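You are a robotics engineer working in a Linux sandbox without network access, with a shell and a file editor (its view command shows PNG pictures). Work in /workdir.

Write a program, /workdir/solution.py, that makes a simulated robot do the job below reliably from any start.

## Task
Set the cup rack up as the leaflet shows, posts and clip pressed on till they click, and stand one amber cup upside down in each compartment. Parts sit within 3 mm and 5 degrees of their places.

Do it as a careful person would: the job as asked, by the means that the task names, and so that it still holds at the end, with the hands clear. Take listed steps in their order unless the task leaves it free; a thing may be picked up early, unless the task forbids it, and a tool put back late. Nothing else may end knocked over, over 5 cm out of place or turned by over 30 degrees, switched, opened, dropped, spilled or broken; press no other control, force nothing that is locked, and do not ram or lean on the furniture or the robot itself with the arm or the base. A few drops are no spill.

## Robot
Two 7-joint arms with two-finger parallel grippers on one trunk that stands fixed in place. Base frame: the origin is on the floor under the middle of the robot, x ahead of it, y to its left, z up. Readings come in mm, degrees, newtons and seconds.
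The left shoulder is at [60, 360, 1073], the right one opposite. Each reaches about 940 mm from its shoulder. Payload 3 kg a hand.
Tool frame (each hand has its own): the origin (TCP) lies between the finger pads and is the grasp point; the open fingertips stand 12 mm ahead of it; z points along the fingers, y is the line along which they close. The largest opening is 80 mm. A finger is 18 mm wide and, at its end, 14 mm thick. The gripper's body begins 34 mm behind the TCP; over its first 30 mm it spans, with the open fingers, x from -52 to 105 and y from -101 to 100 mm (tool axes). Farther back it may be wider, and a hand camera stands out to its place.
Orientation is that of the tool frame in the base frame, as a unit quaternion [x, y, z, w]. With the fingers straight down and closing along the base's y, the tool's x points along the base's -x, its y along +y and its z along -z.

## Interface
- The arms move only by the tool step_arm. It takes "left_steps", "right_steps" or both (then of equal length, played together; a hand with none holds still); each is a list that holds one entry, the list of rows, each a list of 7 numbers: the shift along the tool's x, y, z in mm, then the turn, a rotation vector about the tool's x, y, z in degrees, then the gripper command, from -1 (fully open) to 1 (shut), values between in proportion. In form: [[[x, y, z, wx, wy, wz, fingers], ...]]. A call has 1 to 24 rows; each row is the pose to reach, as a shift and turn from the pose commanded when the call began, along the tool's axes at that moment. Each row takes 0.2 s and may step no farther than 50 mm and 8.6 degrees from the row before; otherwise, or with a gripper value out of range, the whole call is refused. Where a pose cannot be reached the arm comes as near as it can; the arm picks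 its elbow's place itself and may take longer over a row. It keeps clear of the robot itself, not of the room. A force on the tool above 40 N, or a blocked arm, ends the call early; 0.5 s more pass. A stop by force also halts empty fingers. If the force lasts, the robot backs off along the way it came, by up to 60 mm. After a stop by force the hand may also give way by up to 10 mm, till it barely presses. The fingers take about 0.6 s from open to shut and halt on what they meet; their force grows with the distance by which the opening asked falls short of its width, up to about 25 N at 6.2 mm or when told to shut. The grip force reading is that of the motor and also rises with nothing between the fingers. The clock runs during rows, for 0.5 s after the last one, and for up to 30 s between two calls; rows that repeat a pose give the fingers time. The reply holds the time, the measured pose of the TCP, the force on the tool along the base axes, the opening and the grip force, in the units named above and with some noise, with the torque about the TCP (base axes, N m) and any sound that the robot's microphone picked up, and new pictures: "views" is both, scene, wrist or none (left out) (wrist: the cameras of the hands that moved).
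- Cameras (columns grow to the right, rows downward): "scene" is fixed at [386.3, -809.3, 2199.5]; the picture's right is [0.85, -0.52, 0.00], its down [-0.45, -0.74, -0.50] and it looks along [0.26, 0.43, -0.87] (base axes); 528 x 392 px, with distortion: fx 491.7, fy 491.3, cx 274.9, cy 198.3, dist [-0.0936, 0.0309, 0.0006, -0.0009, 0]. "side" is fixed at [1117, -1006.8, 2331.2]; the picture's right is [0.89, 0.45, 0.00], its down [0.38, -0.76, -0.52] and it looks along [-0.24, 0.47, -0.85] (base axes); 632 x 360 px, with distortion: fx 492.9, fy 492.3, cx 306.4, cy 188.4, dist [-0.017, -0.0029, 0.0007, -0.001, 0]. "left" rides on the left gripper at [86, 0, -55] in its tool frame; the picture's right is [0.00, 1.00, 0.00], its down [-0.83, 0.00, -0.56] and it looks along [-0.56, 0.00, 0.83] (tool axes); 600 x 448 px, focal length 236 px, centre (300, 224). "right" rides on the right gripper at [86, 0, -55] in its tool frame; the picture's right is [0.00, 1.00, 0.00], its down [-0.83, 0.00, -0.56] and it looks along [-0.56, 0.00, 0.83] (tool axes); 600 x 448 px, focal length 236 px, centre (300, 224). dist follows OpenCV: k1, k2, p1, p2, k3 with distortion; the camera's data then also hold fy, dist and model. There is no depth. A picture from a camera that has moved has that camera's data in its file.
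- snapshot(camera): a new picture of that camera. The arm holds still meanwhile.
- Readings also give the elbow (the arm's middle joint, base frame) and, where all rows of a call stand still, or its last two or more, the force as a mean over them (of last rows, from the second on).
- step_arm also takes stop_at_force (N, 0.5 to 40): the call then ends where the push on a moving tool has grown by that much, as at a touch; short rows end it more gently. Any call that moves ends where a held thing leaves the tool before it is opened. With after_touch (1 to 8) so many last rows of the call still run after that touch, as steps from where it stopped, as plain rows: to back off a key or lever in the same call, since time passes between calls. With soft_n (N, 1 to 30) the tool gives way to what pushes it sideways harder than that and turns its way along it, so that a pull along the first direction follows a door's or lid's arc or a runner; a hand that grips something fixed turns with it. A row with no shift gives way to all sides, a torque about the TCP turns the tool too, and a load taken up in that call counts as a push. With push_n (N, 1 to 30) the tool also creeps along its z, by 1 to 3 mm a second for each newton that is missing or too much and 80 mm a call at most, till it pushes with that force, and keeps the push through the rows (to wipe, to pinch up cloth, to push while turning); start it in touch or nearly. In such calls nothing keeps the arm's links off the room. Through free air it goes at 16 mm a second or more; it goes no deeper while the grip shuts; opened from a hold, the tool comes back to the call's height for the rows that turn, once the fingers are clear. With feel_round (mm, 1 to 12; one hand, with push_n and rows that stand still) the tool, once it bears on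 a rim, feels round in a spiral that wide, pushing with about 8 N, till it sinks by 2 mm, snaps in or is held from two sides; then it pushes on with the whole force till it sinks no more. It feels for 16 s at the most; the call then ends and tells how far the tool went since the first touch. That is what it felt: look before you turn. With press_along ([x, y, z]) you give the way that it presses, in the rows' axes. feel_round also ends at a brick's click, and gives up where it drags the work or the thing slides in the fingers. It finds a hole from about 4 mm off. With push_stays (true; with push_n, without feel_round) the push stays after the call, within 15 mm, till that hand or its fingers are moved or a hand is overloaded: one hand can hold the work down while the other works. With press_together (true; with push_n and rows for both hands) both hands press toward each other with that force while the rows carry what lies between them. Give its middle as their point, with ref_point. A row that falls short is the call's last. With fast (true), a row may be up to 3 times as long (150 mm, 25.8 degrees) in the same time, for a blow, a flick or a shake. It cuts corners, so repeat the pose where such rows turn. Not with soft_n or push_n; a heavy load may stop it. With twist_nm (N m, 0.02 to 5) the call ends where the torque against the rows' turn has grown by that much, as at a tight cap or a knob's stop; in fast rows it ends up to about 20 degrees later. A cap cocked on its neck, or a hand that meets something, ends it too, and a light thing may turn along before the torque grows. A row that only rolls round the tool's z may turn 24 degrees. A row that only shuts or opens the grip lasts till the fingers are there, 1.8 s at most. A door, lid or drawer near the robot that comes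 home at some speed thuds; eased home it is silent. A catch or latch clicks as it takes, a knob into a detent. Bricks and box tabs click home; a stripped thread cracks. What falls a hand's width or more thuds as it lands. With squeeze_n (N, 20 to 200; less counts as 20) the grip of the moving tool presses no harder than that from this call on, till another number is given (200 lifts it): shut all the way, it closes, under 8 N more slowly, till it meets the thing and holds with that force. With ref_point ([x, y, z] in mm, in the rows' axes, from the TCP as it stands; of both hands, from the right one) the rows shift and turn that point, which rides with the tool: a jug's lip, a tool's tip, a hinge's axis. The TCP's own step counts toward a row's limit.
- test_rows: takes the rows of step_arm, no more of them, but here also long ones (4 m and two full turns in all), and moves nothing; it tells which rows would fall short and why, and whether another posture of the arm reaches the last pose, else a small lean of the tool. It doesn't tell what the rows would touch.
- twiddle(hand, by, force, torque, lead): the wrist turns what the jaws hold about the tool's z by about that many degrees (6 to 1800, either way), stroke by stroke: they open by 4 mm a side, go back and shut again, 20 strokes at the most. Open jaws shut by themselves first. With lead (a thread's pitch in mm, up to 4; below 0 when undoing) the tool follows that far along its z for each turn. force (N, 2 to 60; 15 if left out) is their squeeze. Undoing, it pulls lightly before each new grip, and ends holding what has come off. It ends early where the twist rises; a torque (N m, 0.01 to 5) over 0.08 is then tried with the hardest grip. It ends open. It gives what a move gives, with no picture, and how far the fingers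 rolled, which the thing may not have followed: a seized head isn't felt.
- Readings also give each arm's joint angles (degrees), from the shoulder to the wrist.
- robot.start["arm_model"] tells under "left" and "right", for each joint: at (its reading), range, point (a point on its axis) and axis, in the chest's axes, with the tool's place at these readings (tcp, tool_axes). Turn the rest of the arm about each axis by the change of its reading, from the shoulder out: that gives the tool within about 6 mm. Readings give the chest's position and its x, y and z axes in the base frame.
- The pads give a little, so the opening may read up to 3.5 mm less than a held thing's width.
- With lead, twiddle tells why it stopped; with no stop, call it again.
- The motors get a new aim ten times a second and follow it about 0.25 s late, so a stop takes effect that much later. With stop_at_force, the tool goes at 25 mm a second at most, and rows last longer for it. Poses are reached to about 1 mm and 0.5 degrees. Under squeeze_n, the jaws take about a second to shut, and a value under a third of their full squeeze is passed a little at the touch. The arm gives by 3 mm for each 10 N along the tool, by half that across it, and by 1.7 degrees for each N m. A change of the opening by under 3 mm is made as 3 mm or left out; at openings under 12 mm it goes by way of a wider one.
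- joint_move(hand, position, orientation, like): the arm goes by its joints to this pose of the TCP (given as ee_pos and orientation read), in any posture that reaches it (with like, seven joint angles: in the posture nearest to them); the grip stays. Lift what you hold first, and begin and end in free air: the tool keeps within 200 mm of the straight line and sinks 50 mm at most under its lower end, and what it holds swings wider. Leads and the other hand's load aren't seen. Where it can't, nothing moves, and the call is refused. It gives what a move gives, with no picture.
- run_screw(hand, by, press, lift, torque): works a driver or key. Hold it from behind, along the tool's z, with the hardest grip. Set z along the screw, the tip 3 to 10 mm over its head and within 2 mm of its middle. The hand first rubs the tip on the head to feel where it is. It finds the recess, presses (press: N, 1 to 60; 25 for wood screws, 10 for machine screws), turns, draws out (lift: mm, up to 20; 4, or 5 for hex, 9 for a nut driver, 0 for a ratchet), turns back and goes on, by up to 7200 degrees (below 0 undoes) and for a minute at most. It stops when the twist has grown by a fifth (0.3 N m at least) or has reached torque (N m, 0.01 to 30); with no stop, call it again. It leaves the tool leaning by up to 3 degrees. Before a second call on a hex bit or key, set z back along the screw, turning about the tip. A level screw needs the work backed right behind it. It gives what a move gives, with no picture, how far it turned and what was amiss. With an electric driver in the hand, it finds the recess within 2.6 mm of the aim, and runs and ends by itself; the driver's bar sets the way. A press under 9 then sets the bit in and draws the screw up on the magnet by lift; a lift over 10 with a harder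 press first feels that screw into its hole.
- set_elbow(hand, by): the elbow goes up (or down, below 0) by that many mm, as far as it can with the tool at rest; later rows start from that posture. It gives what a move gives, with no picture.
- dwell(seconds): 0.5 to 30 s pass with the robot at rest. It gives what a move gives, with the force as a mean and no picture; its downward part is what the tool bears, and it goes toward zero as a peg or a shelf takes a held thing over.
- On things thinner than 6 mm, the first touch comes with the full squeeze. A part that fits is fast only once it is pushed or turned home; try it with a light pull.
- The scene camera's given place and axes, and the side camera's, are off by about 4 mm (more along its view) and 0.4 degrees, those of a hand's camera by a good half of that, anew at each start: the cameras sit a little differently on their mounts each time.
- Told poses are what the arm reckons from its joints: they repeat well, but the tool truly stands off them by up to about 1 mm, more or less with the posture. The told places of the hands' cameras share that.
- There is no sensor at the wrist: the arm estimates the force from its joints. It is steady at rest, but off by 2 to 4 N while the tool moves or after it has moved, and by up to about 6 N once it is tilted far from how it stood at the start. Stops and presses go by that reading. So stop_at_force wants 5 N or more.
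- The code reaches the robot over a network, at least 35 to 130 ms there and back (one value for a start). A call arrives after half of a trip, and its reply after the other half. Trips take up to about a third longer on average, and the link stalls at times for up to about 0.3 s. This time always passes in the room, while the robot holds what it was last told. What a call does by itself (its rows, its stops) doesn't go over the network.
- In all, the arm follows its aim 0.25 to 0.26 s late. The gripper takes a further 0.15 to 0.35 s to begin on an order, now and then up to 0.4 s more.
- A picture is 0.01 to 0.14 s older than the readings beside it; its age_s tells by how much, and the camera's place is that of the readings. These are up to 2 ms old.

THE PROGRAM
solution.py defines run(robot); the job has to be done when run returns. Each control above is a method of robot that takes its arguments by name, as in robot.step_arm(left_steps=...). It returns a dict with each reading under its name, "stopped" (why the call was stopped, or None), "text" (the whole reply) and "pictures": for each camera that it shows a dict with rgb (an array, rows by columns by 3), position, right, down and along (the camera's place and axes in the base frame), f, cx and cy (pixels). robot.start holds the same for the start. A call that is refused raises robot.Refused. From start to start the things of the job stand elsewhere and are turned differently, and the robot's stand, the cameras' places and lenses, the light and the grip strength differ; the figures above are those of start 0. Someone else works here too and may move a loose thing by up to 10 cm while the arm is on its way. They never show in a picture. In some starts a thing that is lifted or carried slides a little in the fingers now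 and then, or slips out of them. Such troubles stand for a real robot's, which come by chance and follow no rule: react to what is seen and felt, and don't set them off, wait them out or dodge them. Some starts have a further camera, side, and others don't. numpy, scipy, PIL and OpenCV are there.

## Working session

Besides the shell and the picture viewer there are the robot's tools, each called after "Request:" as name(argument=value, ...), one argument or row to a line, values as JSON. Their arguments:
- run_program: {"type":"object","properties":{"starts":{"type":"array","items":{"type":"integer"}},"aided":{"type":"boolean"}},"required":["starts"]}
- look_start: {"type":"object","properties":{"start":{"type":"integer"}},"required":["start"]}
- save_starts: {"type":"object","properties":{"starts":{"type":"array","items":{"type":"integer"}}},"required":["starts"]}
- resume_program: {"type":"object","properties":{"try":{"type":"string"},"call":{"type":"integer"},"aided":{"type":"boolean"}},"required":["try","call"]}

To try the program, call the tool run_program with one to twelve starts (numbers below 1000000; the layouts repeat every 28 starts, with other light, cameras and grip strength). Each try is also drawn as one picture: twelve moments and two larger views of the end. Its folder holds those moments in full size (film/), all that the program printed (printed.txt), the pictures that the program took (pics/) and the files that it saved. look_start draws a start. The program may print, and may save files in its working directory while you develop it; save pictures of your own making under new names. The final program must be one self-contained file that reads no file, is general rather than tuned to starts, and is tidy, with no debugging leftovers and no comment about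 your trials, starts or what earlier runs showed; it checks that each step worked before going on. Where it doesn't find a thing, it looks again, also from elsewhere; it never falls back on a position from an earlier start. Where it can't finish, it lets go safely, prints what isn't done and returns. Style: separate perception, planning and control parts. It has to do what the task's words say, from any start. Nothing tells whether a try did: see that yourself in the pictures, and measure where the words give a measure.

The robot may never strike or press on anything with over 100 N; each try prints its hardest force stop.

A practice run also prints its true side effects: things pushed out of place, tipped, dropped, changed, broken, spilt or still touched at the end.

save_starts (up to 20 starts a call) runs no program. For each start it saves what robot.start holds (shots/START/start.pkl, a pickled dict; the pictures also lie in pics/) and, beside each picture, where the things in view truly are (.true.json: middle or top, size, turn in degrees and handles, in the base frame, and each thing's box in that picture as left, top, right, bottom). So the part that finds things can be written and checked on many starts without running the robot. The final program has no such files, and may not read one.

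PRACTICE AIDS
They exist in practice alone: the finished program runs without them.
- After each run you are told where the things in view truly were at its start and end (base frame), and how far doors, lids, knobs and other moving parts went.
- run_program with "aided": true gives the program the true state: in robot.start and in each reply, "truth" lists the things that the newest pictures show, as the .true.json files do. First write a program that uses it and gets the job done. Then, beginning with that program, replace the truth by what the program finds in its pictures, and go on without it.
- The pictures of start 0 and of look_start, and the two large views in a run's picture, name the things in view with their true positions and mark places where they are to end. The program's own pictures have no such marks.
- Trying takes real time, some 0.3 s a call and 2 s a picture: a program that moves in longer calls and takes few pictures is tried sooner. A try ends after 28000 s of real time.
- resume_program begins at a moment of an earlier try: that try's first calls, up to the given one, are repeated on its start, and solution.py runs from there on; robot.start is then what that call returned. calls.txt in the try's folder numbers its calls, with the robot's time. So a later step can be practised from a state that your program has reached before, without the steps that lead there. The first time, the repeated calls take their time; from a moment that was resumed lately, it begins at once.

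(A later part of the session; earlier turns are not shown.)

```bash
cd /workdir/dev; cat src/10_geometry.py src/20_shapes.py src/25_world.py
```

```text
"""Sets the cup rack up as its leaflet shows and stands a cup in each compartment.

Lengths are in mm and angles in degrees. A pose is a 4 x 4 matrix.
"""
from collections import Counter
from dataclasses import dataclass, field
from functools import cached_property, lru_cache, partial
from itertools import chain, islice, product

import cv2
import numpy as np
from scipy.ndimage import maximum_filter, maximum_filter1d
from scipy.spatial import cKDTree
from scipy.spatial.distance import cdist
from scipy.spatial.transform import Rotation

# ======================================================================================
# Geometry
# ======================================================================================

UP = np.array([0.0, 0.0, 1.0])


def pose(position=(0, 0, 0), rotation=None):
    result = np.eye(4)
    result[:3, 3] = position
    if rotation is not None:
        result[:3, :3] = rotation
    return result


def shift(x=0.0, y=0.0, z=0.0):
    return pose((x, y, z))


def turn(x=0.0, y=0.0, z=0.0):
    """The turn by a rotation vector."""
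    return pose(rotation=cv2.Rodrigues(np.radians([x, y, z]))[0])


def nudge(step):
    """The pose of six numbers: a shift and a rotation vector."""
    return shift(*step[:3]) @ turn(*step[3:6])


def as_step(motion):
    """The inverse of nudge."""
    return np.r_[motion[:3, 3], Rotation.from_matrix(motion[:3, :3]).as_rotvec(degrees=True)]


def inverse(motion):
    back = motion[:3, :3].T
    return pose(-back @ motion[:3, 3], back)


def apply(motion, points):
    return np.asarray(points, float) @ motion[:3, :3].T + motion[:3, 3]


def upright(x, y, z, yaw=0.0):
    return shift(x, y, z) @ turn(z=yaw)


def yaw_of(motion):
    return np.degrees(np.arctan2(motion[1, 0], motion[0, 0]))


def tilt_of(motion):
    """The angle between a pose's z axis and the vertical."""
    return np.degrees(np.arccos(np.clip(motion[2, 2], -1, 1)))


def unit(vectors):
    return vectors / np.maximum(np.linalg.norm(vectors, axis=-1, keepdims=True), 1e-9)


def apart(first, second):
    """The distance and the angle between two poses."""
    step = as_step(inverse(first) @ second)
    return np.linalg.norm(step[:3]), np.linalg.norm(step[3:])


def between(first, second, share):
    return first @ nudge(share * as_step(inverse(first) @ second))


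# A solid is convex: an array of planes (normal, offset) whose values are negative inside it.

def box(xs, ys, zs):
    planes = []
    for axis, span in zip(np.eye(3), (xs, ys, zs)):
        planes += [[*-axis, min(span)], [*axis, -max(span)]]
    return np.array(planes)


def frustum(r0, z0, r1, z1):
    slope = (r1 - r0) / (z1 - z0)
    sides = [[np.cos(a), np.sin(a), -slope, slope * z0 - r0] for a in np.radians(np.arange(0, 360, 22.5))]
    return np.array(sides + [[0, 0, -1, z0], [0, 0, 1, -z1]])


def hidden_by(solids, eye, points, margin=0.0):
    """Which points the solids, grown by a margin, hide from the eye."""
    rays = points - eye
    ends = 1 - 0.5 / np.linalg.norm(rays, axis=1)
    hidden = np.zeros(len(points), bool)
    for planes in solids:
        height = planes[:, :3] @ eye + planes[:, 3] - margin
        rate = rays @ planes[:, :3].T
        rate[np.abs(rate) < 1e-9] = 1e-9
        crossing = -height / rate
        enter = np.where(rate < 0, crossing, 0).max(axis=1)
        leave = np.where(rate > 0, crossing, 1).min(axis=1)
        hidden |= np.maximum(enter, 0) < np.minimum(leave, ends)
    return hidden


def clearance(solids, points):
    """A lower bound of the distance from the points to the solids; negative where one is inside."""
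    return min((points @ planes[:, :3].T + planes[:, 3]).max(axis=1).min() for planes in solids)


# An outline is an array of edge samples: a point, the direction of the edge there, and the
# direction toward its brighter side (zero where that depends on what lies behind).

def line(start, end, spacing=4.0, bright=(0, 0, 0)):
    start, end = np.array(start, float), np.array(end, float)
    count = max(1, round(np.linalg.norm(end - start) / spacing))
    shares = (np.arange(count)[:, None] + 0.5) / count
    return np.c_[start + shares * (end - start), np.tile([*unit(end - start), *bright], (count, 1))]


def polyline(corners, spacing=4.0, bright=(0, 0, 0)):
    return np.vstack([line(a, b, spacing, bright) for a, b in zip(corners, corners[1:])])


def circle(radius, z, count, bright_outside=0):
    angles = np.linspace(0, 2 * np.pi, count, endpoint=False)
    outward = np.c_[np.cos(angles), np.sin(angles), np.zeros(count)]
    return np.c_[radius * outward + z * UP, np.cross(UP, outward), bright_outside * outward]


def moved(outline, x=0.0, y=0.0, z=0.0):
    return outline + np.r_[x, y, z, np.zeros(6)]


def mirrored(outline, *axes):
    """The outline with its mirror images across the given axes."""
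    for axis in axes:
        flip = np.ones(9)
        flip[axis::3] = -1
        outline = np.vstack([outline, outline * flip])
    return outline


def flanks(r0, z0, r1, z1, eye, spacing=2.5):
    """The two lines along which the eye sees a frustum end."""
    slope = (r1 - r0) / (z1 - z0)
    cosine = (r0 + slope * (eye[2] - z0)) / max(np.hypot(eye[0], eye[1]), 1e-6)
    if abs(cosine) >= 1:
        return np.zeros((0, 9))
    angles = np.arctan2(eye[1], eye[0]) + np.array([-1, 1]) * np.arccos(cosine)
    return np.vstack([line((r0 * c, r0 * s, z0), (r1 * c, r1 * s, z1), spacing)
                      for c, s in zip(np.cos(angles), np.sin(angles))])


def lattice(xs, ys, zs):
    return np.array(list(product(xs, ys, zs)), float)


# ======================================================================================
# Shapes of the kit and of the hands
#
# A thing's origin is the middle of its foot and z is up. The x axes of the rack and the
# tray point away from their fronts; dividers and the clip are long along y.
# ======================================================================================

RACK_HALF = (115.0, 135.0)
RACK_WALL, RACK_FLOOR, RACK_HEIGHT = 6.0, 6.0, 62.0
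CELL = (218 / 3, 258 / 3)
SOCKET = (105.0, 125.0)
TRAY_HALF, TRAY_HEIGHT = (134.7, 140.0), 8.0
FORK_ROWS, FRONT_ROW, RINGS, RIB = (-38.0, 10.0, 58.0, 106.0), -100.0, (-38.0, 12.0, 62.0, 112.0), -102.0
DIVIDER_HEIGHT = 44.0
POST_PEG, POST_SHOULDER, POST_HEIGHT = 11.0, 55.0, 60.0
CLIP_HALF, CLIP_LEGS, CLIP_HEIGHT = 19.7, 18.0, 30.0
CUP_HEIGHT, CUP_TOP_RADIUS, MAT_HEIGHT = 92.0, 23.0, 10.0


@dataclass(eq=False)
class Shape:
    """What a thing looks like.

    `body` holds points that show the colour, `rounds` frustums and `windows` edges on the x faces.
    A glossy thing mirrors its surroundings along its outline.
    """
    name: str
    colour: str
    solids: list
    edges: np.ndarray
    body: np.ndarray = None
    rounds: tuple = ()
    windows: np.ndarray = field(default_factory=lambda: np.zeros((0, 9)))
    width: float = 0.0
    height: float = 0.0
    glossy: bool = False

    def outline(self, eye):
        """The edges that an eye, given in the shape's frame, sees."""
        windows = self.windows[np.abs(unit(eye - self.windows[:, :3])[:, 0]) > 0.25]
        edges = np.vstack([self.edges, windows] + [flanks(*section, eye) for section in self.rounds])
        return edges[~hidden_by(self.solids, eye, edges[:, :3], -0.25 - 0.012 * self.width)]

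    @cached_property
    def skin(self):
        """Points spread over the surface."""
        rings = [circle(r, z, 16) for r0, z0, r1, z1 in self.rounds
                 for r, z in np.linspace((r0, z0), (r1, z1), 2 + int((z1 - z0) / 10))]
        return np.vstack([self.edges] + rings)[:, :3]


def rack_shape():
    (a, b), top = RACK_HALF, RACK_HEIGHT
    ia, ib = a - RACK_WALL, b - RACK_WALL
    quarter = [
        polyline([(a, 0, top), (a, b, top), (0, b, top)], 3),
        polyline([(ia, 0, top), (ia, b - 20, top), (a - 20, b - 20, top), (a - 20, ib, top), (0, ib, top)], 3,
                 bright=(1, 1, 0)),
        moved(circle(5.6, top, 12, bright_outside=1), *SOCKET),
        line((a, b, 3), (a, b, top), 6),
    ]
    mesh_x, mesh_y = CELL[0] / 5, CELL[1] / 6
    for i, j, side in product(range(1, 8, 2), range(0, 9, 2), (-1, 1)):
        x, y = i * mesh_x, (j + 0.5) * mesh_y
        quarter.append([[x + side * (mesh_x / 2 - 2), y, RACK_FLOOR, 0, 1, 0, side, 0, 0],
                        [x, y + side * (mesh_y / 2 - 2), RACK_FLOOR, 1, 0, 0, 0, side, 0]])
    solids = [box((s * ia, s * a), (-b, b), (0, top)) for s in (-1, 1)]
    solids += [box((-a, a), (s * ib, s * b), (0, top)) for s in (-1, 1)]
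    solids += [box((s * (a - 20), s * a), (t * (b - 20), t * b), (0, top)) for s in (-1, 1) for t in (-1, 1)]
    rim = mirrored(moved(polyline([(a - 3, 20, top), (a - 3, b - 3, top), (0, b - 3, top)], 14), z=-12), 0, 1)
    return Shape("rack", "tan", solids, mirrored(np.vstack(quarter), 0, 1), rim[:, :3], height=top)


def tray_shape():
    """A plate with forks for the dividers, rings for the posts and a rib for the clip."""
    (a, b), top = TRAY_HALF, TRAY_HEIGHT
    edges = [mirrored(np.vstack([line((a, 0, top), (a, b - 14, top)), line((0, b, top), (a - 14, b, top))]), 0, 1)]
    edges += [moved(circle(8, top + POST_PEG, 8), FRONT_ROW, y) for y in RINGS]
    edges += [moved(line((0, -23, 18), (0, 23, 18), 6), FRONT_ROW + x, RIB, top) for x in (-3, 3)]
    edges += [moved(mirrored(line((5, 88, 14), (5, 104, 14), 5), 0, 1), x, 0, top) for x in FORK_ROWS]
    rim = mirrored(polyline([(a - 6, 0, top), (a - 6, b - 6, top), (0, b - 6, top)], 14), 0, 1)
    return Shape("tray", "orange", [box((-a, a), (-b, b), (0, top))], np.vstack(edges), rim[:, :3], height=top)


def divider_shape(name, colour, half, cell, notches_up):
    top, notch = DIVIDER_HEIGHT, cell / 2
    profile = [(0, top), (notch - 4.8, top), (notch - 2.3, top - 4), (notch - 2.3, top / 2),
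               (notch + 2.3, top / 2), (notch + 2.3, top - 4), (notch + 4.8, top), (half - 3, top),
               (half, top - 3), (half, 3), (half - 3, 0), (0, 0)]
    corners = [(2, y, z if notches_up else top - z) for y, z in profile]
    edges = [polyline(corners, 3)] + [line((0, y, z), (2, y, z)) for _, y, z in corners[1:-1]]
    angles = np.radians([0, 45, 90, 135, 180])
    arch = np.c_[np.zeros(5), 5.5 * np.cos(angles), 5.5 + 5.5 * np.sin(angles)]
    window = polyline([*arch, *-arch, arch[0]], 5)
    windows = [moved(window, 2, y, top / 2) for y in (19, cell - 19, cell, cell + 19)]
    windows.append(moved(window[window[:, 1] > 0], 2, 0, top / 2))
    body = lattice([0], np.linspace(4 - half, half - 4, 20), (5, top - 5))
    return Shape(name, colour, [box((-2, 2), (-half, half), (0, top))], mirrored(np.vstack(edges), 0, 1), body,
                 windows=mirrored(np.vstack(windows), 0, 1), width=4.0, height=top)


def post_shape():
    rounds = ((4.7, 1.5, 4.7, POST_PEG), (8.8, POST_PEG, 8.8, POST_SHOULDER), (4.7, POST_SHOULDER, 4.7, POST_HEIGHT))
    edges = np.vstack([circle(8.8, POST_PEG, 24), circle(8.8, POST_SHOULDER, 24), circle(4.7, POST_HEIGHT, 14)])
    return Shape("post", "green", [frustum(*section) for section in rounds], edges,
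                 lattice((-4, 4), (-4, 4), np.linspace(15, 50, 6)), rounds, width=18.0, height=POST_HEIGHT)


def clip_shape():
    side, slot, half, top = 6.5, 3.4, CLIP_HALF, CLIP_HEIGHT
    edges = np.vstack([polyline([(side, 0, 0), (side, half, 0), (side, half, top), (side, 0, top)], 2),
                       polyline([(0, half, CLIP_LEGS), (slot, half, CLIP_LEGS), (slot, half, 3)], 2),
                       line((0, half, top), (side, half, top), 1.5)])
    solids = [box((-side, side), (-half, half), (CLIP_LEGS, top))]
    solids += [box((s * slot, s * side), (-half, half), (0, top)) for s in (-1, 1)]
    return Shape("clip", "red", solids, mirrored(edges, 0, 1),
                 lattice((-4.5, 4.5), np.linspace(-16, 16, 5), (6, 16, 26)), width=2 * side, height=top)


def cup_shape():
    wall = (27.9, 0.7, CUP_TOP_RADIUS, CUP_HEIGHT - 0.7)
    edges = np.vstack([circle(*wall[:2], 48), circle(*wall[2:], 56)])
    body = np.vstack([circle(17, z, 8) for z in (15, 40, 65, 88)])[:, :3]
    return Shape("cup", "amber", [frustum(*wall)], edges, body, (wall,), width=47.0, height=CUP_HEIGHT, glossy=True)


RACK, TRAY, POST, CLIP, CUP = rack_shape(), tray_shape(), post_shape(), clip_shape(), cup_shape()
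LONG_DIVIDER = divider_shape("long divider", "grey", 128.0, CELL[1], notches_up=True)
SHORT_DIVIDER = divider_shape("short divider", "blue", 108.0, CELL[0], notches_up=False)
DIVIDERS, PUSH_FITS = (LONG_DIVIDER, SHORT_DIVIDER), (POST, CLIP)


@lru_cache(maxsize=64)
def hand_solids(gap, with_camera=True):
    """The hand in its tool frame."""
    half = gap / 2
    solids = [box((-12, 12), (-101, 101), (-46, -34)), box((-19, 19), (-101, 101), (-112, -44)),
              box((-53, -28), (-24, 24), (-82, -41)), frustum(48, -270, 48, -105)]
    for s in (-1, 1):
        solids += [box((-9, 9), (s * half, s * (half + 14)), (-6, 12)),
                   box((-10, 10), (s * (half + 8), s * (half + 21)), (-16, -6)),
                   box((-11, 11), (s * (half + 11), s * (half + 27)), (-34, -15))]
    if with_camera:
        solids += [box((70, 112), (-15, 15), (-84, -46)), box((20, 80), (-10, 10), (-100, -66))]
    return solids


def pads_shape(gap):
    """The edges of the finger pads that a hand's own camera sees."""
    y = gap / 2
    edges = [line((5.6, y + 1, 11.4), (5.6, y + 8.5, 11.4), 0.8, (0, 0, 1)),
             line((8.75, y + 9.5, -5), (8.75, y + 9.5, 8), 1.2, (0, 1, 0)),
             line((-8.75, y + 0.1, -5.5), (-8.75, y + 0.1, 0), 1.0, (0, -1, 0)),
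             line((-8.75, y + 1, -6.1), (-8.75, y + 7.5, -6.25), 0.8, (-1, 0, 0)),
             line((-7.5, y + 8.7, -6), (7.5, y + 8.7, -6), 1.5, (0, 1, 0))]
    return Shape("pads", "dark", [], mirrored(np.vstack(edges), 1))


# ======================================================================================
# What is known of the table
# ======================================================================================

TABLE_HEIGHT = 740.0
WORK_AREA = ((560.0, 1040.0), (-700.0, 500.0))


@dataclass(eq=False)
class Seat:
    """A place in the rack, given in the rack's frame."""
    name: str
    shape: Shape
    place: np.ndarray

    @property
    def depth(self):
        return RACK_HEIGHT - self.place[2, 3]

    def holds(self, own, slack=0.0):
        """Whether a part with this pose in the rack sits here. Slots and sockets guide dividers and posts."""
        error = inverse(nearest_like(self.shape, self.place, own)) @ own
        play = 2.2 if self.shape in (CUP, CLIP) else 4.0
        return np.hypot(*error[:2, 3]) < play + slack and abs(error[2, 3]) < 4 + slack and tilt_of(error) < 4 + slack


def leaflet_seats():
    """The places in the order of the leaflet's steps."""
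    depths, sides = {1: "far", 0: "middle", -1: "near"}, {1: "left", 0: "middle", -1: "right"}
    seats = [Seat(f"{depths[i]} long divider", LONG_DIVIDER, upright(i * CELL[0] / 2, 0, RACK_FLOOR))
             for i in (1, -1)]
    seats += [Seat(f"{sides[j]} short divider", SHORT_DIVIDER, upright(0, j * CELL[1] / 2, RACK_FLOOR, 90))
              for j in (-1, 1)]
    seats += [Seat(f"{depths[i]} {sides[j]} post", POST, upright(i * SOCKET[0], j * SOCKET[1], RACK_HEIGHT - POST_PEG))
              for i, j in ((1, -1), (1, 1), (-1, 1), (-1, -1))]
    seats.append(Seat("clip", CLIP, upright(RACK_WALL / 2 - RACK_HALF[0], 0, RACK_HEIGHT - CLIP_LEGS)))
    seats += [Seat(f"{depths[i]} {sides[j]} cup", CUP, upright(i * (CELL[0] + 0.4), j * (CELL[1] + 0.4), RACK_FLOOR))
              for i in (1, 0, -1) for j in (1, 0, -1)]
    return seats


def nearest_like(shape, goal, place):
    """Of the poses in which a shape looks as it does at the goal, the one nearest to a place."""
    spin = yaw_of(inverse(goal) @ place)
    return goal @ turn(z=spin if shape.rounds else 180 * round(spin / 180))


SEATS = leaflet_seats()
TRAY_STANDS = ([(LONG_DIVIDER, shift(x, 0, TRAY_HEIGHT)) for x in FORK_ROWS[:2]]
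               + [(SHORT_DIVIDER, shift(x, 0, TRAY_HEIGHT)) for x in FORK_ROWS[2:]]
               + [(POST, shift(FRONT_ROW, y, TRAY_HEIGHT)) for y in RINGS]
               + [(CLIP, shift(FRONT_ROW, RIB, TRAY_HEIGHT))])


@dataclass(eq=False)
class Thing:
    """A thing whose pose `own` is given on its carrier (rack, tray or hand), or else in the base frame."""
    shape: Shape
    own: np.ndarray
    carrier: object = None
    seat: Seat = None
    clicked: bool = False

    @property
    def pose(self):
        return self.own if self.carrier is None else self.carrier.pose @ self.own

    @property
    def middle(self):
        return apply(self.pose, self.shape.height / 2 * UP)

    def put(self, place, carrier=None, seat=None):
        self.own = place if carrier is None else inverse(carrier.pose) @ place
        self.carrier, self.seat = carrier, seat


@dataclass
class World:
    level: float = TABLE_HEIGHT
    rack: Thing = None
    tray: Thing = None
    parts: list = field(default_factory=list)

    def things(self):
        return [thing for thing in (self.rack, self.tray, *self.parts) if thing]

    def load(self, carrier):
        return [part for part in self.parts if part.carrier is carrier]

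    def members(self, carrier, without=()):
        return alone(carrier.shape) + [(part.shape, part.own) for part in self.load(carrier) if part not in without]

    def others(self, *without):
        return [(thing.shape, thing.pose) for thing in self.things() if thing not in without]

    def loose(self, shape):
        return [part for part in self.parts if part.shape is shape and not part.seat]

    def open_seats(self):
        return [seat for seat in SEATS if not any(part.seat is seat for part in self.parts)]

    def missing(self):
        """The shapes of which fewer parts are known than the rack takes."""
        return list(Counter(seat.shape for seat in SEATS) - Counter(part.shape for part in self.parts))

    def goal(self, seat):
        return self.rack.pose @ seat.place

    def blocked(self, seat):
        """Whether a loose part lies in or over a seat."""
        points = [apply(inverse(seat.place) @ part.own, part.shape.skin) for part in self.load(self.rack) if not part.seat]
        return any(clearance(seat.shape.solids, skin * [1, 1, 0] + 20 * UP) < 0 for skin in points)

    def levelled(self, carrier):
        return upright(*carrier.pose[:2, 3], self.level, yaw_of(carrier.pose))

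    def free_places(self, shape):
        """The stands in the tray and the seats in the rack, as (carrier, pose on it), that no known part is in."""
        places = [(self.tray, own) for kind, own in TRAY_STANDS if kind is shape]
        places += [(self.rack, seat.place) for seat in SEATS if seat.shape is shape]
        return [(carrier, own) for carrier, own in places
                if all(apart(part.own, own)[0] > 20 for part in self.load(carrier) if part.shape is shape)]

    def add(self, shape, place):
        """Takes note of a part, with the carrier that it stands on and the seat that it sits in."""
        part = Thing(shape, place)
        for carrier, half in ((self.tray, TRAY_HALF), (self.rack, RACK_HALF)):
            if carrier and np.all(np.abs(apply(inverse(carrier.pose), place[:3, 3])[:2]) < half):
                part.put(place, carrier)
        if part.carrier is self.rack:
            part.seat = next((seat for seat in self.open_seats() if seat.shape is shape and seat.holds(part.own)), None)
        self.parts.append(part)
```

```bash
cd /workdir/dev; cat src/30_vision.py src/40_finding.py
```

```text
# ======================================================================================
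# Perception: pictures, colours and the fitting of shapes to edges
# ======================================================================================

def ramp(values, low, high):
    return np.clip((values - low) / (high - low), 0, 1)


def sample(image, pixels):
    """The image at pixel positions of any array shape; zero outside it."""
    flat = np.clip(pixels.reshape(-1, 2), -9, 9999).astype(np.float32)
    padded = np.zeros((-(-max(len(flat), 1) // 512) * 512, 2), np.float32)
    padded[:len(flat)] = flat
    values = cv2.remap(image, padded.reshape(-1, 512, 2), None, cv2.INTER_LINEAR)
    return values.reshape(-1, *image.shape[2:])[:len(flat)].reshape(*pixels.shape[:-1], *image.shape[2:])


class View:
    """A picture of a hand camera, with the hands as they stood when it was taken."""

    def __init__(self, picture, side, hands, mount=np.eye(4), gains=np.ones(3)):
        axes = Rotation.from_matrix(np.array([picture[k] for k in ("right", "down", "along")], float).T)
        self.told = pose(picture["position"], axes.as_matrix())
        self.focal = picture["f"]
        self.centre = np.array([picture["cx"], picture["cy"]]) - 0.5
        self.side, self.hands = side, hands
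        self.tool, self.gap = hands[side]
        self.raw = np.asarray(picture["rgb"])[..., :3]
        self.correct(mount, gains)

    def correct(self, mount, gains):
        """Applies the camera's mounting error (a pose in the tool frame) and its white balance."""
        self.camera = self.tool @ mount @ inverse(self.tool) @ self.told
        self.rgb = cv2.GaussianBlur(np.minimum(self.raw * np.float32(gains / np.min(gains)), 255), (0, 0), 0.6)
        self._masks = {}

    def displace(self, motion):
        self.camera = motion @ self.camera

    @property
    def eye(self):
        return self.camera[:3, 3]

    def project(self, points):
        local = apply(inverse(self.camera), points)
        return local[..., :2] / np.maximum(local[..., 2:], 1e-3) * self.focal + self.centre

    def onto_level(self, pixels, z):
        """Where the rays through the pixels meet a level plane."""
        rays = np.c_[(pixels - self.centre) / self.focal, np.ones(len(pixels))] @ self.camera[:3, :3].T
        return self.eye + rays * (z - self.eye[2]) / np.minimum(rays[:, 2:], -1e-3)

    def framed(self, pixels, border=4):
        return np.all((pixels > border) & (pixels < np.array(self.raw.shape[1::-1]) - 1 - border), axis=-1)

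    def sees(self, points, others=(), halo=0.5):
        """Which points lie in the picture and behind neither a hand nor another (shape, pose)."""
        seen = self.framed(self.project(points))
        screens = [(hand_solids(gap, side != self.side), tool, 1.5 if side == self.side else 4.0)
                   for side, (tool, gap) in self.hands.items()]
        for solids, place, margin in screens + [(shape.solids, place, halo) for shape, place in others]:
            back = inverse(place)
            seen[seen] = ~hidden_by(solids, apply(back, self.eye), apply(back, points[seen]), margin)
        return seen

    def mask(self, colour):
        """How well each pixel has a colour, from 0 to 1."""
        if colour not in self._masks:
            self._masks[colour] = colour_mask(self.rgb, colour).astype(np.float32)
        return self._masks[colour]


# For each colour: the hues at which it fades in and out, and its least saturation.
COLOURS = {"tan": ((24, 32, 58, 75), 0.14), "orange": ((6, 12, 32, 38), 0.45), "amber": ((4, 10, 34, 40), 0.5),
           "red": ((-25, -15, 7, 12), 0.35), "green": ((65, 85, 160, 175), 0.22), "blue": ((195, 205, 255, 285), 0.22)}


def colour_mask(rgb, colour):
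    hue, saturation, value = cv2.split(cv2.cvtColor(rgb, cv2.COLOR_RGB2HSV))
    glare = ramp(value, 235, 250)
    if colour == "glare":
        return glare
    if colour == "dark":
        return 1 - ramp(value, 70, 110)
    if colour == "grey":
        return 1 - ramp(saturation, 0.5, 0.7)
    hues, least = COLOURS[colour]
    hue = np.where(hue > 320, hue - 360, hue)
    yellowed, paled = 10 * glare, 0.4 * least * glare
    fit = ramp(hue, *hues[:2]) * (1 - ramp(hue - yellowed, *hues[2:])) * ramp(saturation + paled, least, least + 0.12)
    if colour == "tan":
        fit *= 1 - ramp(saturation + 0.3 * glare, 0.62, 0.78)
    return fit * ramp(value, 12, 30)


def colour_share(views, shape, place, others=()):
    """The share of a shape's visible body that has its colour, and the share that is visible."""
    points = apply(place, shape.body)
    values = [sample(view.mask(shape.colour), view.project(points[view.sees(points, others)])) for view in views]
    seen = max(len(v) for v in values) / len(points)
    return (float(np.concatenate(values).mean()) if seen else 0.0), seen


PROFILE_STEP = 0.5


@dataclass
class Sighting:
    """A shape in a view. `place` gives its pose for the unknowns of a fit."""
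    view: View
    shape: Shape
    place: callable
    others: tuple = ()
    screened: bool = True

    def profiles(self, unknowns, reach):
        """Edge strength across each visible edge, within `reach` pixels, and how the edge moves with the unknowns."""
        view, place = self.view, self.place(unknowns)
        outline = self.shape.outline(apply(inverse(place), view.eye))
        if self.screened:
            outline = outline[view.sees(apply(place, outline[:, :3]), self.others)]
        points = outline[:, :3]
        pixels = view.project(apply(place, points))
        along = unit(view.project(apply(place, points + 0.1 * outline[:, 3:6])) - pixels)
        across = along[:, ::-1] * [-1, 1]
        brighter = ((view.project(apply(place, points + 0.1 * outline[:, 6:])) - pixels) * across).sum(axis=1)
        slopes = np.zeros((len(points), len(unknowns)))
        for k, step in enumerate(0.01 * np.eye(len(unknowns))):
            slopes[:, k] = ((view.project(apply(self.place(unknowns + step), points)) - pixels) * across).sum(1) / 0.01

        offsets = np.arange(-reach - 2, reach + 2.01, PROFILE_STEP)
        spots = pixels[:, None] + offsets[:, None] * across[:, None]
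        before, middle, after = (sample(view.rgb, spots + t * along[:, None]) for t in (-1, 0, 1))
        colours = (before + middle + after) / 3
        steps = colours[:, 5:-3] - colours[:, 3:-5]
        rise = np.linalg.norm(steps, axis=2) * (steps.sum(axis=2) * brighter[:, None] >= -1e-6)
        drift = np.linalg.norm(after - before, axis=2)[:, 4:-4] / 2
        floor = 5 + 0.06 * colours[:, 4:-4].mean(axis=2)
        strength = rise ** 2 / (rise ** 2 + floor ** 2 + 4 * drift ** 2)
        tinted = np.maximum(sample(view.mask(self.shape.colour), spots), 0.6 * sample(view.mask("glare"), spots))
        strength *= 0.75 if self.shape.glossy else 0.25 + 0.75 * np.maximum(tinted[:, :-8], tinted[:, 8:])
        strength *= view.framed(spots[:, 4:-4], 2)
        return rise, strength * (rise >= maximum_filter1d(rise, 7, axis=1)), slopes


@dataclass
class Fit:
    unknowns: np.ndarray
    support: float
    edges: int
    doubt: np.ndarray


def search_edges(peaks, slopes, spans, reach):
    """The change of the unknowns, within their spans, that lays the most edges on those seen."""
    thin = max(1, len(peaks) // 300)
    peaks, slopes = peaks[::thin], slopes[::thin]
    pace = np.maximum(np.sqrt(np.mean(slopes ** 2, axis=0)), 1e-6)
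    counts = np.minimum(np.ceil(spans * pace / 0.7), 15000 ** (1 / np.count_nonzero(spans)) // 2).astype(int)
    grid = np.stack(np.meshgrid(*[np.linspace(-s, s, 2 * n + 1) for s, n in zip(spans, counts)]), -1)
    grid = grid.reshape(-1, len(spans))
    blur = max(0.7, 0.8 * np.max(spans * pace / np.maximum(counts, 1))) / PROFILE_STEP
    wide = np.pad(peaks, ((0, 0), (12, 12)))
    wide = np.max([np.roll(wide, k, axis=1) * np.exp(-0.5 * (k / blur) ** 2) for k in range(-10, 11)], axis=0)
    columns = np.clip(np.rint((grid @ slopes.T + reach) / PROFILE_STEP) + 12, 0, wide.shape[1] - 1).astype(int)
    scores = wide[np.arange(len(peaks)), columns].mean(axis=1)
    scores -= 0.01 * ((grid / np.maximum(spans, 1e-6)) ** 2).sum(axis=1)
    return grid[np.argmax(scores)]


def fit_edges(sightings, spread, spans=None):
    """Fits the unknowns, expected within `spread` of zero, so that the shapes' edges meet those seen.

    With `spans`, the unknowns are first searched that far to either side.
    """
    spread = np.asarray(spread, float)
    unknowns = np.zeros(len(spread))

    def measure(reach):
        return [np.vstack(part) for part in zip(*(s.profiles(unknowns, reach) for s in sightings))]

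    slopes = measure(1)[2]
    if len(slopes) < 10:
        return Fit(unknowns, 0.0, 0, spread)
    if spans is not None:
        spans = np.asarray(spans, float)
        reach = int(np.clip(np.percentile(np.abs(slopes) @ spans, 90), 4, 45))
        unknowns = search_edges(*measure(reach)[1:], spans, reach)

    reach, support, normal = 4, 0.0, np.diag(spread ** -2.0)
    for tolerances in ((1.5, 1.2, 0.9), (0.8, 0.6, 0.5, 0.5)):
        rise, peaks, slopes = measure(reach)
        if len(slopes) < 10:
            return Fit(unknowns, 0.0, 0, spread)
        bend = np.minimum(rise[:, :-2] - 2 * rise[:, 1:-1] + rise[:, 2:], -1e-6)
        fraction = np.clip(0.5 * (rise[:, :-2] - rise[:, 2:]) / bend, -0.5, 0.5)
        found = (np.arange(1, rise.shape[1] - 1) + fraction) * PROFILE_STEP - reach
        change, rows = np.zeros(len(spread)), np.arange(len(slopes))
        for tolerance in tolerances:
            weights = peaks[:, 1:-1] * np.exp(-0.5 * ((found - (slopes @ change)[:, None]) / tolerance) ** 2)
            best = weights.argmax(axis=1)
            weighted = slopes.T * weights[rows, best]
            normal = weighted @ slopes + np.diag(spread ** -2.0)
            change = np.linalg.solve(normal, weighted @ found[rows, best] - unknowns / spread ** 2)
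            support = float(weights[rows, best].mean())
        unknowns = unknowns + change
    return Fit(unknowns, support, len(slopes), np.sqrt(np.diag(np.linalg.inv(normal))))


def alone(shape):
    return [(shape, np.eye(4))]


def placed_at(place, members):
    return [(shape, place @ own) for shape, own in members]


def fit_pose(views, members, guess, spread, spans=None, others=(), pivot=None):
    """Refines the pose of a rigid group of (shape, pose in the group).

    The unknowns are a shift and a turn in the frame `pivot`, by default the group's own.
    """
    pivot = guess if pivot is None else pivot
    rest = inverse(pivot) @ guess
    sightings = []
    for k, (shape, own) in enumerate(members):
        screens = [*others, *placed_at(guess, members[:k] + members[k + 1:])]
        sightings += [Sighting(view, shape, lambda step, tail=rest @ own: pivot @ nudge(step) @ tail, screens)
                      for view in views]
    fit = fit_edges(sightings, spread, spans)
    return pivot @ nudge(fit.unknowns) @ rest, fit


def pads_sighting(view):
    """The view's own finger pads, for a fit whose first six unknowns move the camera in the tool frame."""
    return Sighting(view, pads_shape(view.gap), lambda x: view.tool @ inverse(nudge(x)), screened=False)


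# ======================================================================================
# Perception: finding things
# ======================================================================================

ON_LEVEL = (6, 6, 1.5, 0.15, 0.15, 3)


def white_gains(view, level):
    """Channel gains that turn the bare table top grey."""
    points = lattice(*[np.arange(*span, 12) for span in WORK_AREA], [level])
    colours = sample(view.raw.astype(np.float32), view.project(points[view.sees(points)]))
    bright, dim = colours.max(axis=1), colours.min(axis=1)
    plain = colours[(dim > 0.75 * bright) & (bright > 90) & (bright < 245)]
    if len(plain) < 30:
        return np.ones(3)
    middle = np.median(plain / plain.mean(axis=1, keepdims=True), axis=0)
    return 1 / middle


def evidence(view, colour, level):
    """Per pixel: above zero where it has the colour, below where it has not, zero where a hand hides the table."""
    rows, columns = np.mgrid[4:view.raw.shape[0]:8, 4:view.raw.shape[1]:8]
    clear = view.sees(view.onto_level(np.c_[columns.ravel(), rows.ravel()], level)).reshape(rows.shape)
    clear = cv2.resize(clear.astype(np.float32), view.raw.shape[1::-1])
    return cv2.GaussianBlur((view.mask(colour) - 0.5) * clear, (0, 0), 1.5)


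def rim_scores(maps, shape, poses, border):
    """For level poses (x, y, z, yaw): how much the shape's rim has its colour while a border round it has not."""
    cos, sin = np.cos(np.radians(poses[:, 3:])), np.sin(np.radians(poses[:, 3:]))

    def placed(points):
        x, y, z = points.T
        return np.stack([cos * x - sin * y, sin * x + cos * y, 0 * cos + z], -1) + poses[:, None, :3]

    rim = shape.body[::2]
    around = rim * [*(1 + border / np.abs(rim[:, :2]).max(axis=0)), 1]
    rings = [placed(points) for points in (rim, around, around * [1, 1, 0])]
    scores = np.zeros(len(poses))
    for view, image in maps:
        on_rim, by_rim, by_foot = (sample(image, view.project(ring)) for ring in rings)
        scores += (on_rim - np.minimum(by_rim, by_foot)).mean(axis=1)
    return scores


def find_level_thing(views, members, level, others=(), last_seen=None):
    """Searches the work area for the rack or the tray, the first of the members. Returns its pose and the fit."""
    shape = members[0][0]
    maps = [(view, evidence(view, shape.colour, level)) for view in views]
    xs, ys = [np.arange(low + 70, high - 70, 14) for low, high in WORK_AREA]
    yaws = np.arange(-42, 43, 6.0) + (0 if last_seen is None else yaw_of(last_seen))
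    poses = np.array(list(product(xs, ys, [level], yaws)))
    scores = rim_scores(maps, shape, poses, 24)
    peaks = np.flatnonzero(scores >= maximum_filter(scores.reshape(len(xs), len(ys), -1), 3).ravel())
    fine = np.array(list(product(np.arange(-21, 22, 3), np.arange(-21, 22, 3), [0], np.arange(-6, 6.1, 1.5))))
    results = [] if last_seen is None else [fit_pose(views, members, last_seen, ON_LEVEL, (9, 9, 0, 0, 0, 3), others)]
    for peak in peaks[np.argsort(-scores[peaks])[:3]]:
        near = poses[peak] + fine
        guess = upright(*near[np.argmax(rim_scores(maps, shape, near, 10))])
        for spans in ((8, 8, 0, 0, 0, 3), (32, 32, 0, 0, 0, 0), (17, 17, 0, 0, 0, 0), (4, 4, 4, 0, 0, 0)):
            guess, fit = fit_pose(views, members, guess, ON_LEVEL, spans, others)
        results.append((guess, fit))
    return max(results, key=lambda result: result[1].support * min(1, result[1].edges / 150))


def calibrate_mount(views, rack):
    """The mounting error of one hand's camera, from its finger pads and the level rack in its views."""
    def seen_rack(view):
        return lambda x: view.tool @ inverse(nudge(x)) @ inverse(view.tool) @ rack @ nudge(x[6:])

    sightings = [pads_sighting(view) for view in views] * 2 + [Sighting(v, RACK, seen_rack(v)) for v in views]
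    fit = fit_edges(sightings, (2, 2, 2, 0.4, 0.4, 0.4, 5, 5, 5, 0.001, 0.001, 2))
    return nudge(fit.unknowns), rack @ nudge(fit.unknowns[6:])


def shift_of_mount(views):
    """A first estimate of a camera's mounting error, from the finger pads alone."""
    fit = fit_edges([pads_sighting(view) for view in views], (5, 5, 5, 0.01, 0.01, 0.01), (9, 6, 9, 0, 0, 0))
    return nudge(fit.unknowns)


def amber_discs(view, z, step=2.0):
    """Points on a level plane where the view shows a ring of edges as wide as a cup's top, with amber inside."""
    xs, ys = [np.arange(*span, step) for span in WORK_AREA]
    pixels = view.project(lattice(xs, ys, [z])).reshape(len(xs), len(ys), 2)
    along_x, along_y = np.gradient(cv2.GaussianBlur(sample(view.rgb, pixels), (0, 0), 0.7), axis=(0, 1))
    xx, yy, xy = [(a * b).sum(axis=2) for a, b in ((along_x, along_x), (along_y, along_y), (along_x, along_y))]
    x, y = np.mgrid[-28:29:step, -28:29:step]
    radius, angle = np.hypot(x, y), np.arctan2(y, x)
    ring = np.exp(-0.5 * ((radius - CUP_TOP_RADIUS) / 1.5) ** 2)
    rings = sum(cv2.filter2D(part / (xx + yy + 12), -1, ring * wave(2 * angle) / ring.sum())
                for part, wave in ((xx - yy, np.cos), (2 * xy, np.sin)))
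    scores = rings * cv2.filter2D(sample(view.mask("amber"), pixels), -1, (radius < 18) / np.sum(radius < 18))
    peaks = np.argwhere((scores > 0.27) & (scores >= maximum_filter(scores, 11)))
    return [(xs[i], ys[j]) for i, j in sorted(peaks, key=lambda peak: -scores[tuple(peak)])[:16]]


def find_standing_cups(views, level, others):
    """The poses of the upside-down cups in the views that are not among the other (shape, pose)."""
    guesses = [shift(x, y, level + MAT_HEIGHT) for view in views for x, y in amber_discs(view, level + MAT_HEIGHT + 91)]
    fits = [fit_pose(views, alone(CUP), guess, (4, 4, 5, 0.1, 0.1, 0.1), (7, 7, 11, 0, 0, 0), others) for guess in guesses]
    found = []
    for place, _ in sorted(fits, key=lambda result: -result[1].support):
        screens = others + [(CUP, cup) for cup in found]
        if all(np.hypot(*(place - other)[:2, 3]) > 50 for shape, other in screens if shape is CUP):
            place, fit = fit_pose(views, alone(CUP), place, (4, 4, 5, 0.1, 0.1, 0.1), None, screens)
            if confirmed(views, CUP, place, fit, screens):
                found.append(place)
    return found
```

```bash
cd /workdir/dev; cat src/42_strays.py src/45_tracking.py
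```

```text
# ======================================================================================
# Perception: finding a part that may lie in any way
# ======================================================================================

LOOKALIKES = {"amber": ("amber", "orange"), "red": ("red", "amber")}


def in_work_area(points):
    return np.all([(points[:, k] > low) & (points[:, k] < high) for k, (low, high) in enumerate(WORK_AREA)], axis=0)


def stray_distances(view, colour, level, others):
    """For each pixel, how far it is from one that has the colour and shows neither a hand nor a known thing."""
    mask = view.mask("slate" if colour == "grey" else colour)[::2, ::2] > 0.5
    spots = view.onto_level(2 * np.c_[columns, rows], level)
    alike = [(shape, place) for shape, place in others if shape.colour in LOOKALIKES.get(colour, (colour,))]
    mask[rows, columns] = view.sees(spots, alike, halo=3.0)
    distances = 2 * cv2.distanceTransform(np.uint8(~mask), cv2.DIST_L2, 5)
    return cv2.resize(np.minimum(distances, 999), view.raw.shape[1::-1])


def flips(shape):
    """The turns about a shape's middle that change its silhouette little."""
    return [shift(z=shape.height / 2) @ turn(y=angle) @ shift(z=-shape.height / 2) for angle in (0, 180)]


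def stray_guesses(views, shape, level, others, random):
    """Poses that lay a shape on stray pixels of its colour in all views: a random search from many beginnings."""
    closeness = [1 / (1 + stray_distances(view, shape.colour, level, others) / 3) for view in views]
    points = shape.skin[random.choice(len(shape.skin), 60)] - shape.height / 2 * UP

    def rate(middles, turns):
        placed = middles[:, None] + points @ turns.as_matrix().transpose(0, 2, 1)
        foot = placed[..., 2].min(axis=1) - level
        scores = np.mean([sample(near, view.project(placed)) for view, near in zip(views, closeness)], axis=(0, 2))
        return (scores - 0.02 * np.abs(foot - np.clip(foot, 0, RACK_HEIGHT))) * in_work_area(middles)

    middles = [np.zeros((0, 3))]
    for view, near in zip(views, closeness):
        pixels = np.argwhere(near > 0.9)[:, ::-1]
        for height in (8, 25, 45, 65) if len(pixels) else ():
            middles.append(view.onto_level(random.choice(pixels, 600), level + height))
    middles = np.vstack(middles)
    if not len(middles):
        return []
    angles = np.c_[random.uniform(0, 360, len(middles)), random.choice([0, 30, 60, 90, 90], len(middles))]
    turns = Rotation.from_euler("ZY", angles, degrees=True)
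    for count, spacing, scales in ((80, 15, (14, 10, 7, 7, 5)), (12, 8, (5, 4, 3, 3, 2, 2, 1.5, 1, 1)), (5, 8, ())):
        kept = spread_best(middles, rate(middles, turns), count, spacing)
        middles, turns = middles[kept], turns[kept]
        for scale in scales:
            brood = 1500 // len(kept)
            parents = np.repeat(np.arange(len(kept)), brood)
            steps = random.normal(0, scale, (len(parents), 6)) * random.integers(0, 2, (len(parents), 6))
            steps[::brood] = 0
            arms = np.linalg.norm(np.cross(points[:, None], np.eye(3)), axis=2).mean(axis=0)
            middles, turns = middles[parents] + steps[:, :3], turns[parents] * Rotation.from_rotvec(steps[:, 3:] / arms)
            best = rate(middles, turns).reshape(-1, brood).argmax(axis=1) + brood * np.arange(len(kept))
            middles, turns = middles[best], turns[best]
    return [pose(middle, rotation) @ shift(z=-shape.height / 2) for middle, rotation in zip(middles, turns.as_matrix())]


def spread_best(points, scores, count, spacing):
    """The indices of the best points that keep a distance from each other."""
    kept, left = [], np.argsort(-scores)
    while len(left) and len(kept) < count:
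        kept.append(left[0])
        left = left[np.linalg.norm(points[left] - points[left[0]], axis=1) > spacing]
    return kept


def fit_free(views, shape, guess, others):
    """Fits a pose that may be off in every way, or the wrong way round."""
    results = []
    for place in (guess @ flip for flip in flips(shape)):
        for spans in ((6, 6, 8, 0, 0, 0), (3, 0, 3, 0, 14, 0), (3, 0.3 * np.ptp(shape.skin[:, 1]), 0, 0, 0, 0),
                      (3, 3, 3, 0, 0, 0)):
            place, fit = fit_pose(views, alone(shape), place, (5, 5, 5, 6, 8, 6), spans, others,
                                  place @ shift(z=shape.height / 2))
        results.append((place, fit))
    return max(results, key=lambda result: result[1].support)


def find_stray(views, shape, level, others):
    """The pose of a part that is not among the other (shape, pose), or None."""
    guesses = stray_guesses(views, shape, level, others, np.random.default_rng(0))
    results = [fit_free(views, shape, guess, others) for guess in guesses]
    for place, fit in sorted(results, key=lambda result: -result[1].support * np.sqrt(result[1].edges)):
        if confirmed(views, shape, place, fit, others):
            return place
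    return None


# ======================================================================================
# Perception: keeping what is known up to date
# ======================================================================================

LEAST_SUPPORT = 0.17


def confirmed(views, shape, place, fit, others, least_colour=0.4):
    """Whether both the edges and the colour of a shape are seen where a fit has put it."""
    share, seen = colour_share(views, shape, place, others)
    return fit.support > LEAST_SUPPORT and seen > 0.1 and share > least_colour


def sight_carrier(world, views, carrier, least_colour):
    """Where the views show the rack or the tray, close to its known place; None if it is not there."""
    others = world.others(carrier, *world.load(carrier))
    guess = upright(*carrier.pose[:2, 3], world.level, yaw_of(carrier.pose))
    place, fit = fit_pose(views, world.members(carrier), guess, ON_LEVEL, (9, 9, 0, 0, 0, 3), others)
    return place if confirmed(views, carrier.shape, place, fit, world.others(carrier), least_colour) else None


def track_carrier(world, views, carrier, least_colour=0.4):
    place = sight_carrier(world, views, carrier, least_colour)
    if place is not None:
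        carrier.put(place)
    return place is not None


def find_carrier(world, views, carrier):
    """Looks for the rack or the tray all over the work area."""
    others = world.others(carrier, *world.load(carrier))
    place, fit = find_level_thing(views, world.members(carrier), world.level, others, carrier.pose)
    found = confirmed(views, carrier.shape, place, fit, others + placed_at(place, world.members(carrier)[1:]))
    if found:
        carrier.put(place)
    return found


def track_together(world, main, second, carrier):
    """Tracks a carrier in the main view, and moves the second view so that the two agree on it."""
    first, again = (sight_carrier(world, [view], carrier, 0.1) for view in (main, second))
    if first is None or again is None or apart(first, again)[0] > 7:
        return False
    carrier.put(first)
    second.displace(first @ inverse(again))
    return True


def track_part(world, views, part, searches, pivot=None):
    """Updates a part's pose by the best of some searches (likelihood, spread, spans). Returns whether it is seen."""
    others = world.others(part)
    results = [(likelihood, *fit_pose(views, alone(part.shape), part.pose, spread, spans, others, pivot))
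               for likelihood, spread, spans in searches]
    _, place, fit = max(results, key=lambda result: result[0] * result[2].support)
    seen = confirmed(views, part.shape, place, fit, others)
    if seen:
        part.put(place, part.carrier, part.seat)
    return seen


def track_resting(world, views, part):
    """A part at rest can have been shifted on the level."""
    spread, pivot = (2, 2, 0.5, 0.05, 0.05, 1), upright(*part.middle, yaw_of(part.pose))
    searches = [(1.0, spread, (5, 5, 0, 0, 0, 0)), (0.85, spread, (10, 14, 0, 0, 0, 0))]
    return track_part(world, views, part, searches, pivot)


def track_seated(world, views, part):
    return track_part(world, views, part, [(1.0, (3, 3, 1, 0.05, 0.05, 0.5), (5, 5, 0, 0, 0, 0)),
                                           (0.8, (3, 3, 3, 2, 2, 2), (8, 12, 10, 0, 0, 0))])


def track_held(world, views, part):
    """Between the pads, a part can slide along them and turn about their closing line."""
    slid, turned = (1.5, 0.8, 4, 0.1, 0.05, 0.1), (4, 1, 4, 1, 5, 1)
    searches = [(1.0, slid, (3, 0, 3, 0, 0, 0)), (0.95, slid, (14, 0, 14, 0, 0, 0)),
                (0.8 if part.shape.glossy else 0.92, turned, (3, 0, 3, 0, 4, 0)), (0.8, turned, (14, 0, 14, 0, 14, 0))]
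    return track_part(world, views, part, searches, part.carrier.pose)


def track_passed(world, views, part):
    """A part that was picked up as it lay may also be the other way round."""
    others = world.others(part)
    place, fit = fit_free(views, part.shape, part.pose, others)
    seen = confirmed(views, part.shape, place, fit, others)
    if seen:
        part.put(nearest_like(part.shape, place, part.pose), part.carrier)
    return seen


def track_before_taking(world, views, thing):
    """Updates a thing and what carries it. A part that is not there is forgotten."""
    if thing.shape in (RACK, TRAY):
        return track_carrier(world, views, thing, least_colour=0.72)
    if thing.carrier:
        track_carrier(world, views, thing.carrier)
    if not track_resting(world, views, thing):
        world.parts.remove(thing)
    return thing in world.parts


def forget_missing(world, views):
    """Drops the loose parts whose places the views show well, but without them."""
    for part in list(world.parts):
        close = min(np.linalg.norm(view.eye - part.pose[:3, 3]) for view in views) < 430
        if close and not part.seat and colour_share(views, part.shape, part.pose, world.others(part))[1] > 0.4:
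            if not track_resting(world, views, part):
                world.parts.remove(part)


def find_standing_parts(world, views, shape):
    """Adds the parts of a shape that stand upright in the views and are not known yet."""
    if shape is CUP:
        for place in find_standing_cups(views, world.level, world.others()):
            world.add(CUP, place)
        return
    for carrier, own in world.free_places(shape):
        part = Thing(shape, own, carrier)
        if track_resting(world, views, part):
            world.add(shape, part.pose)
```

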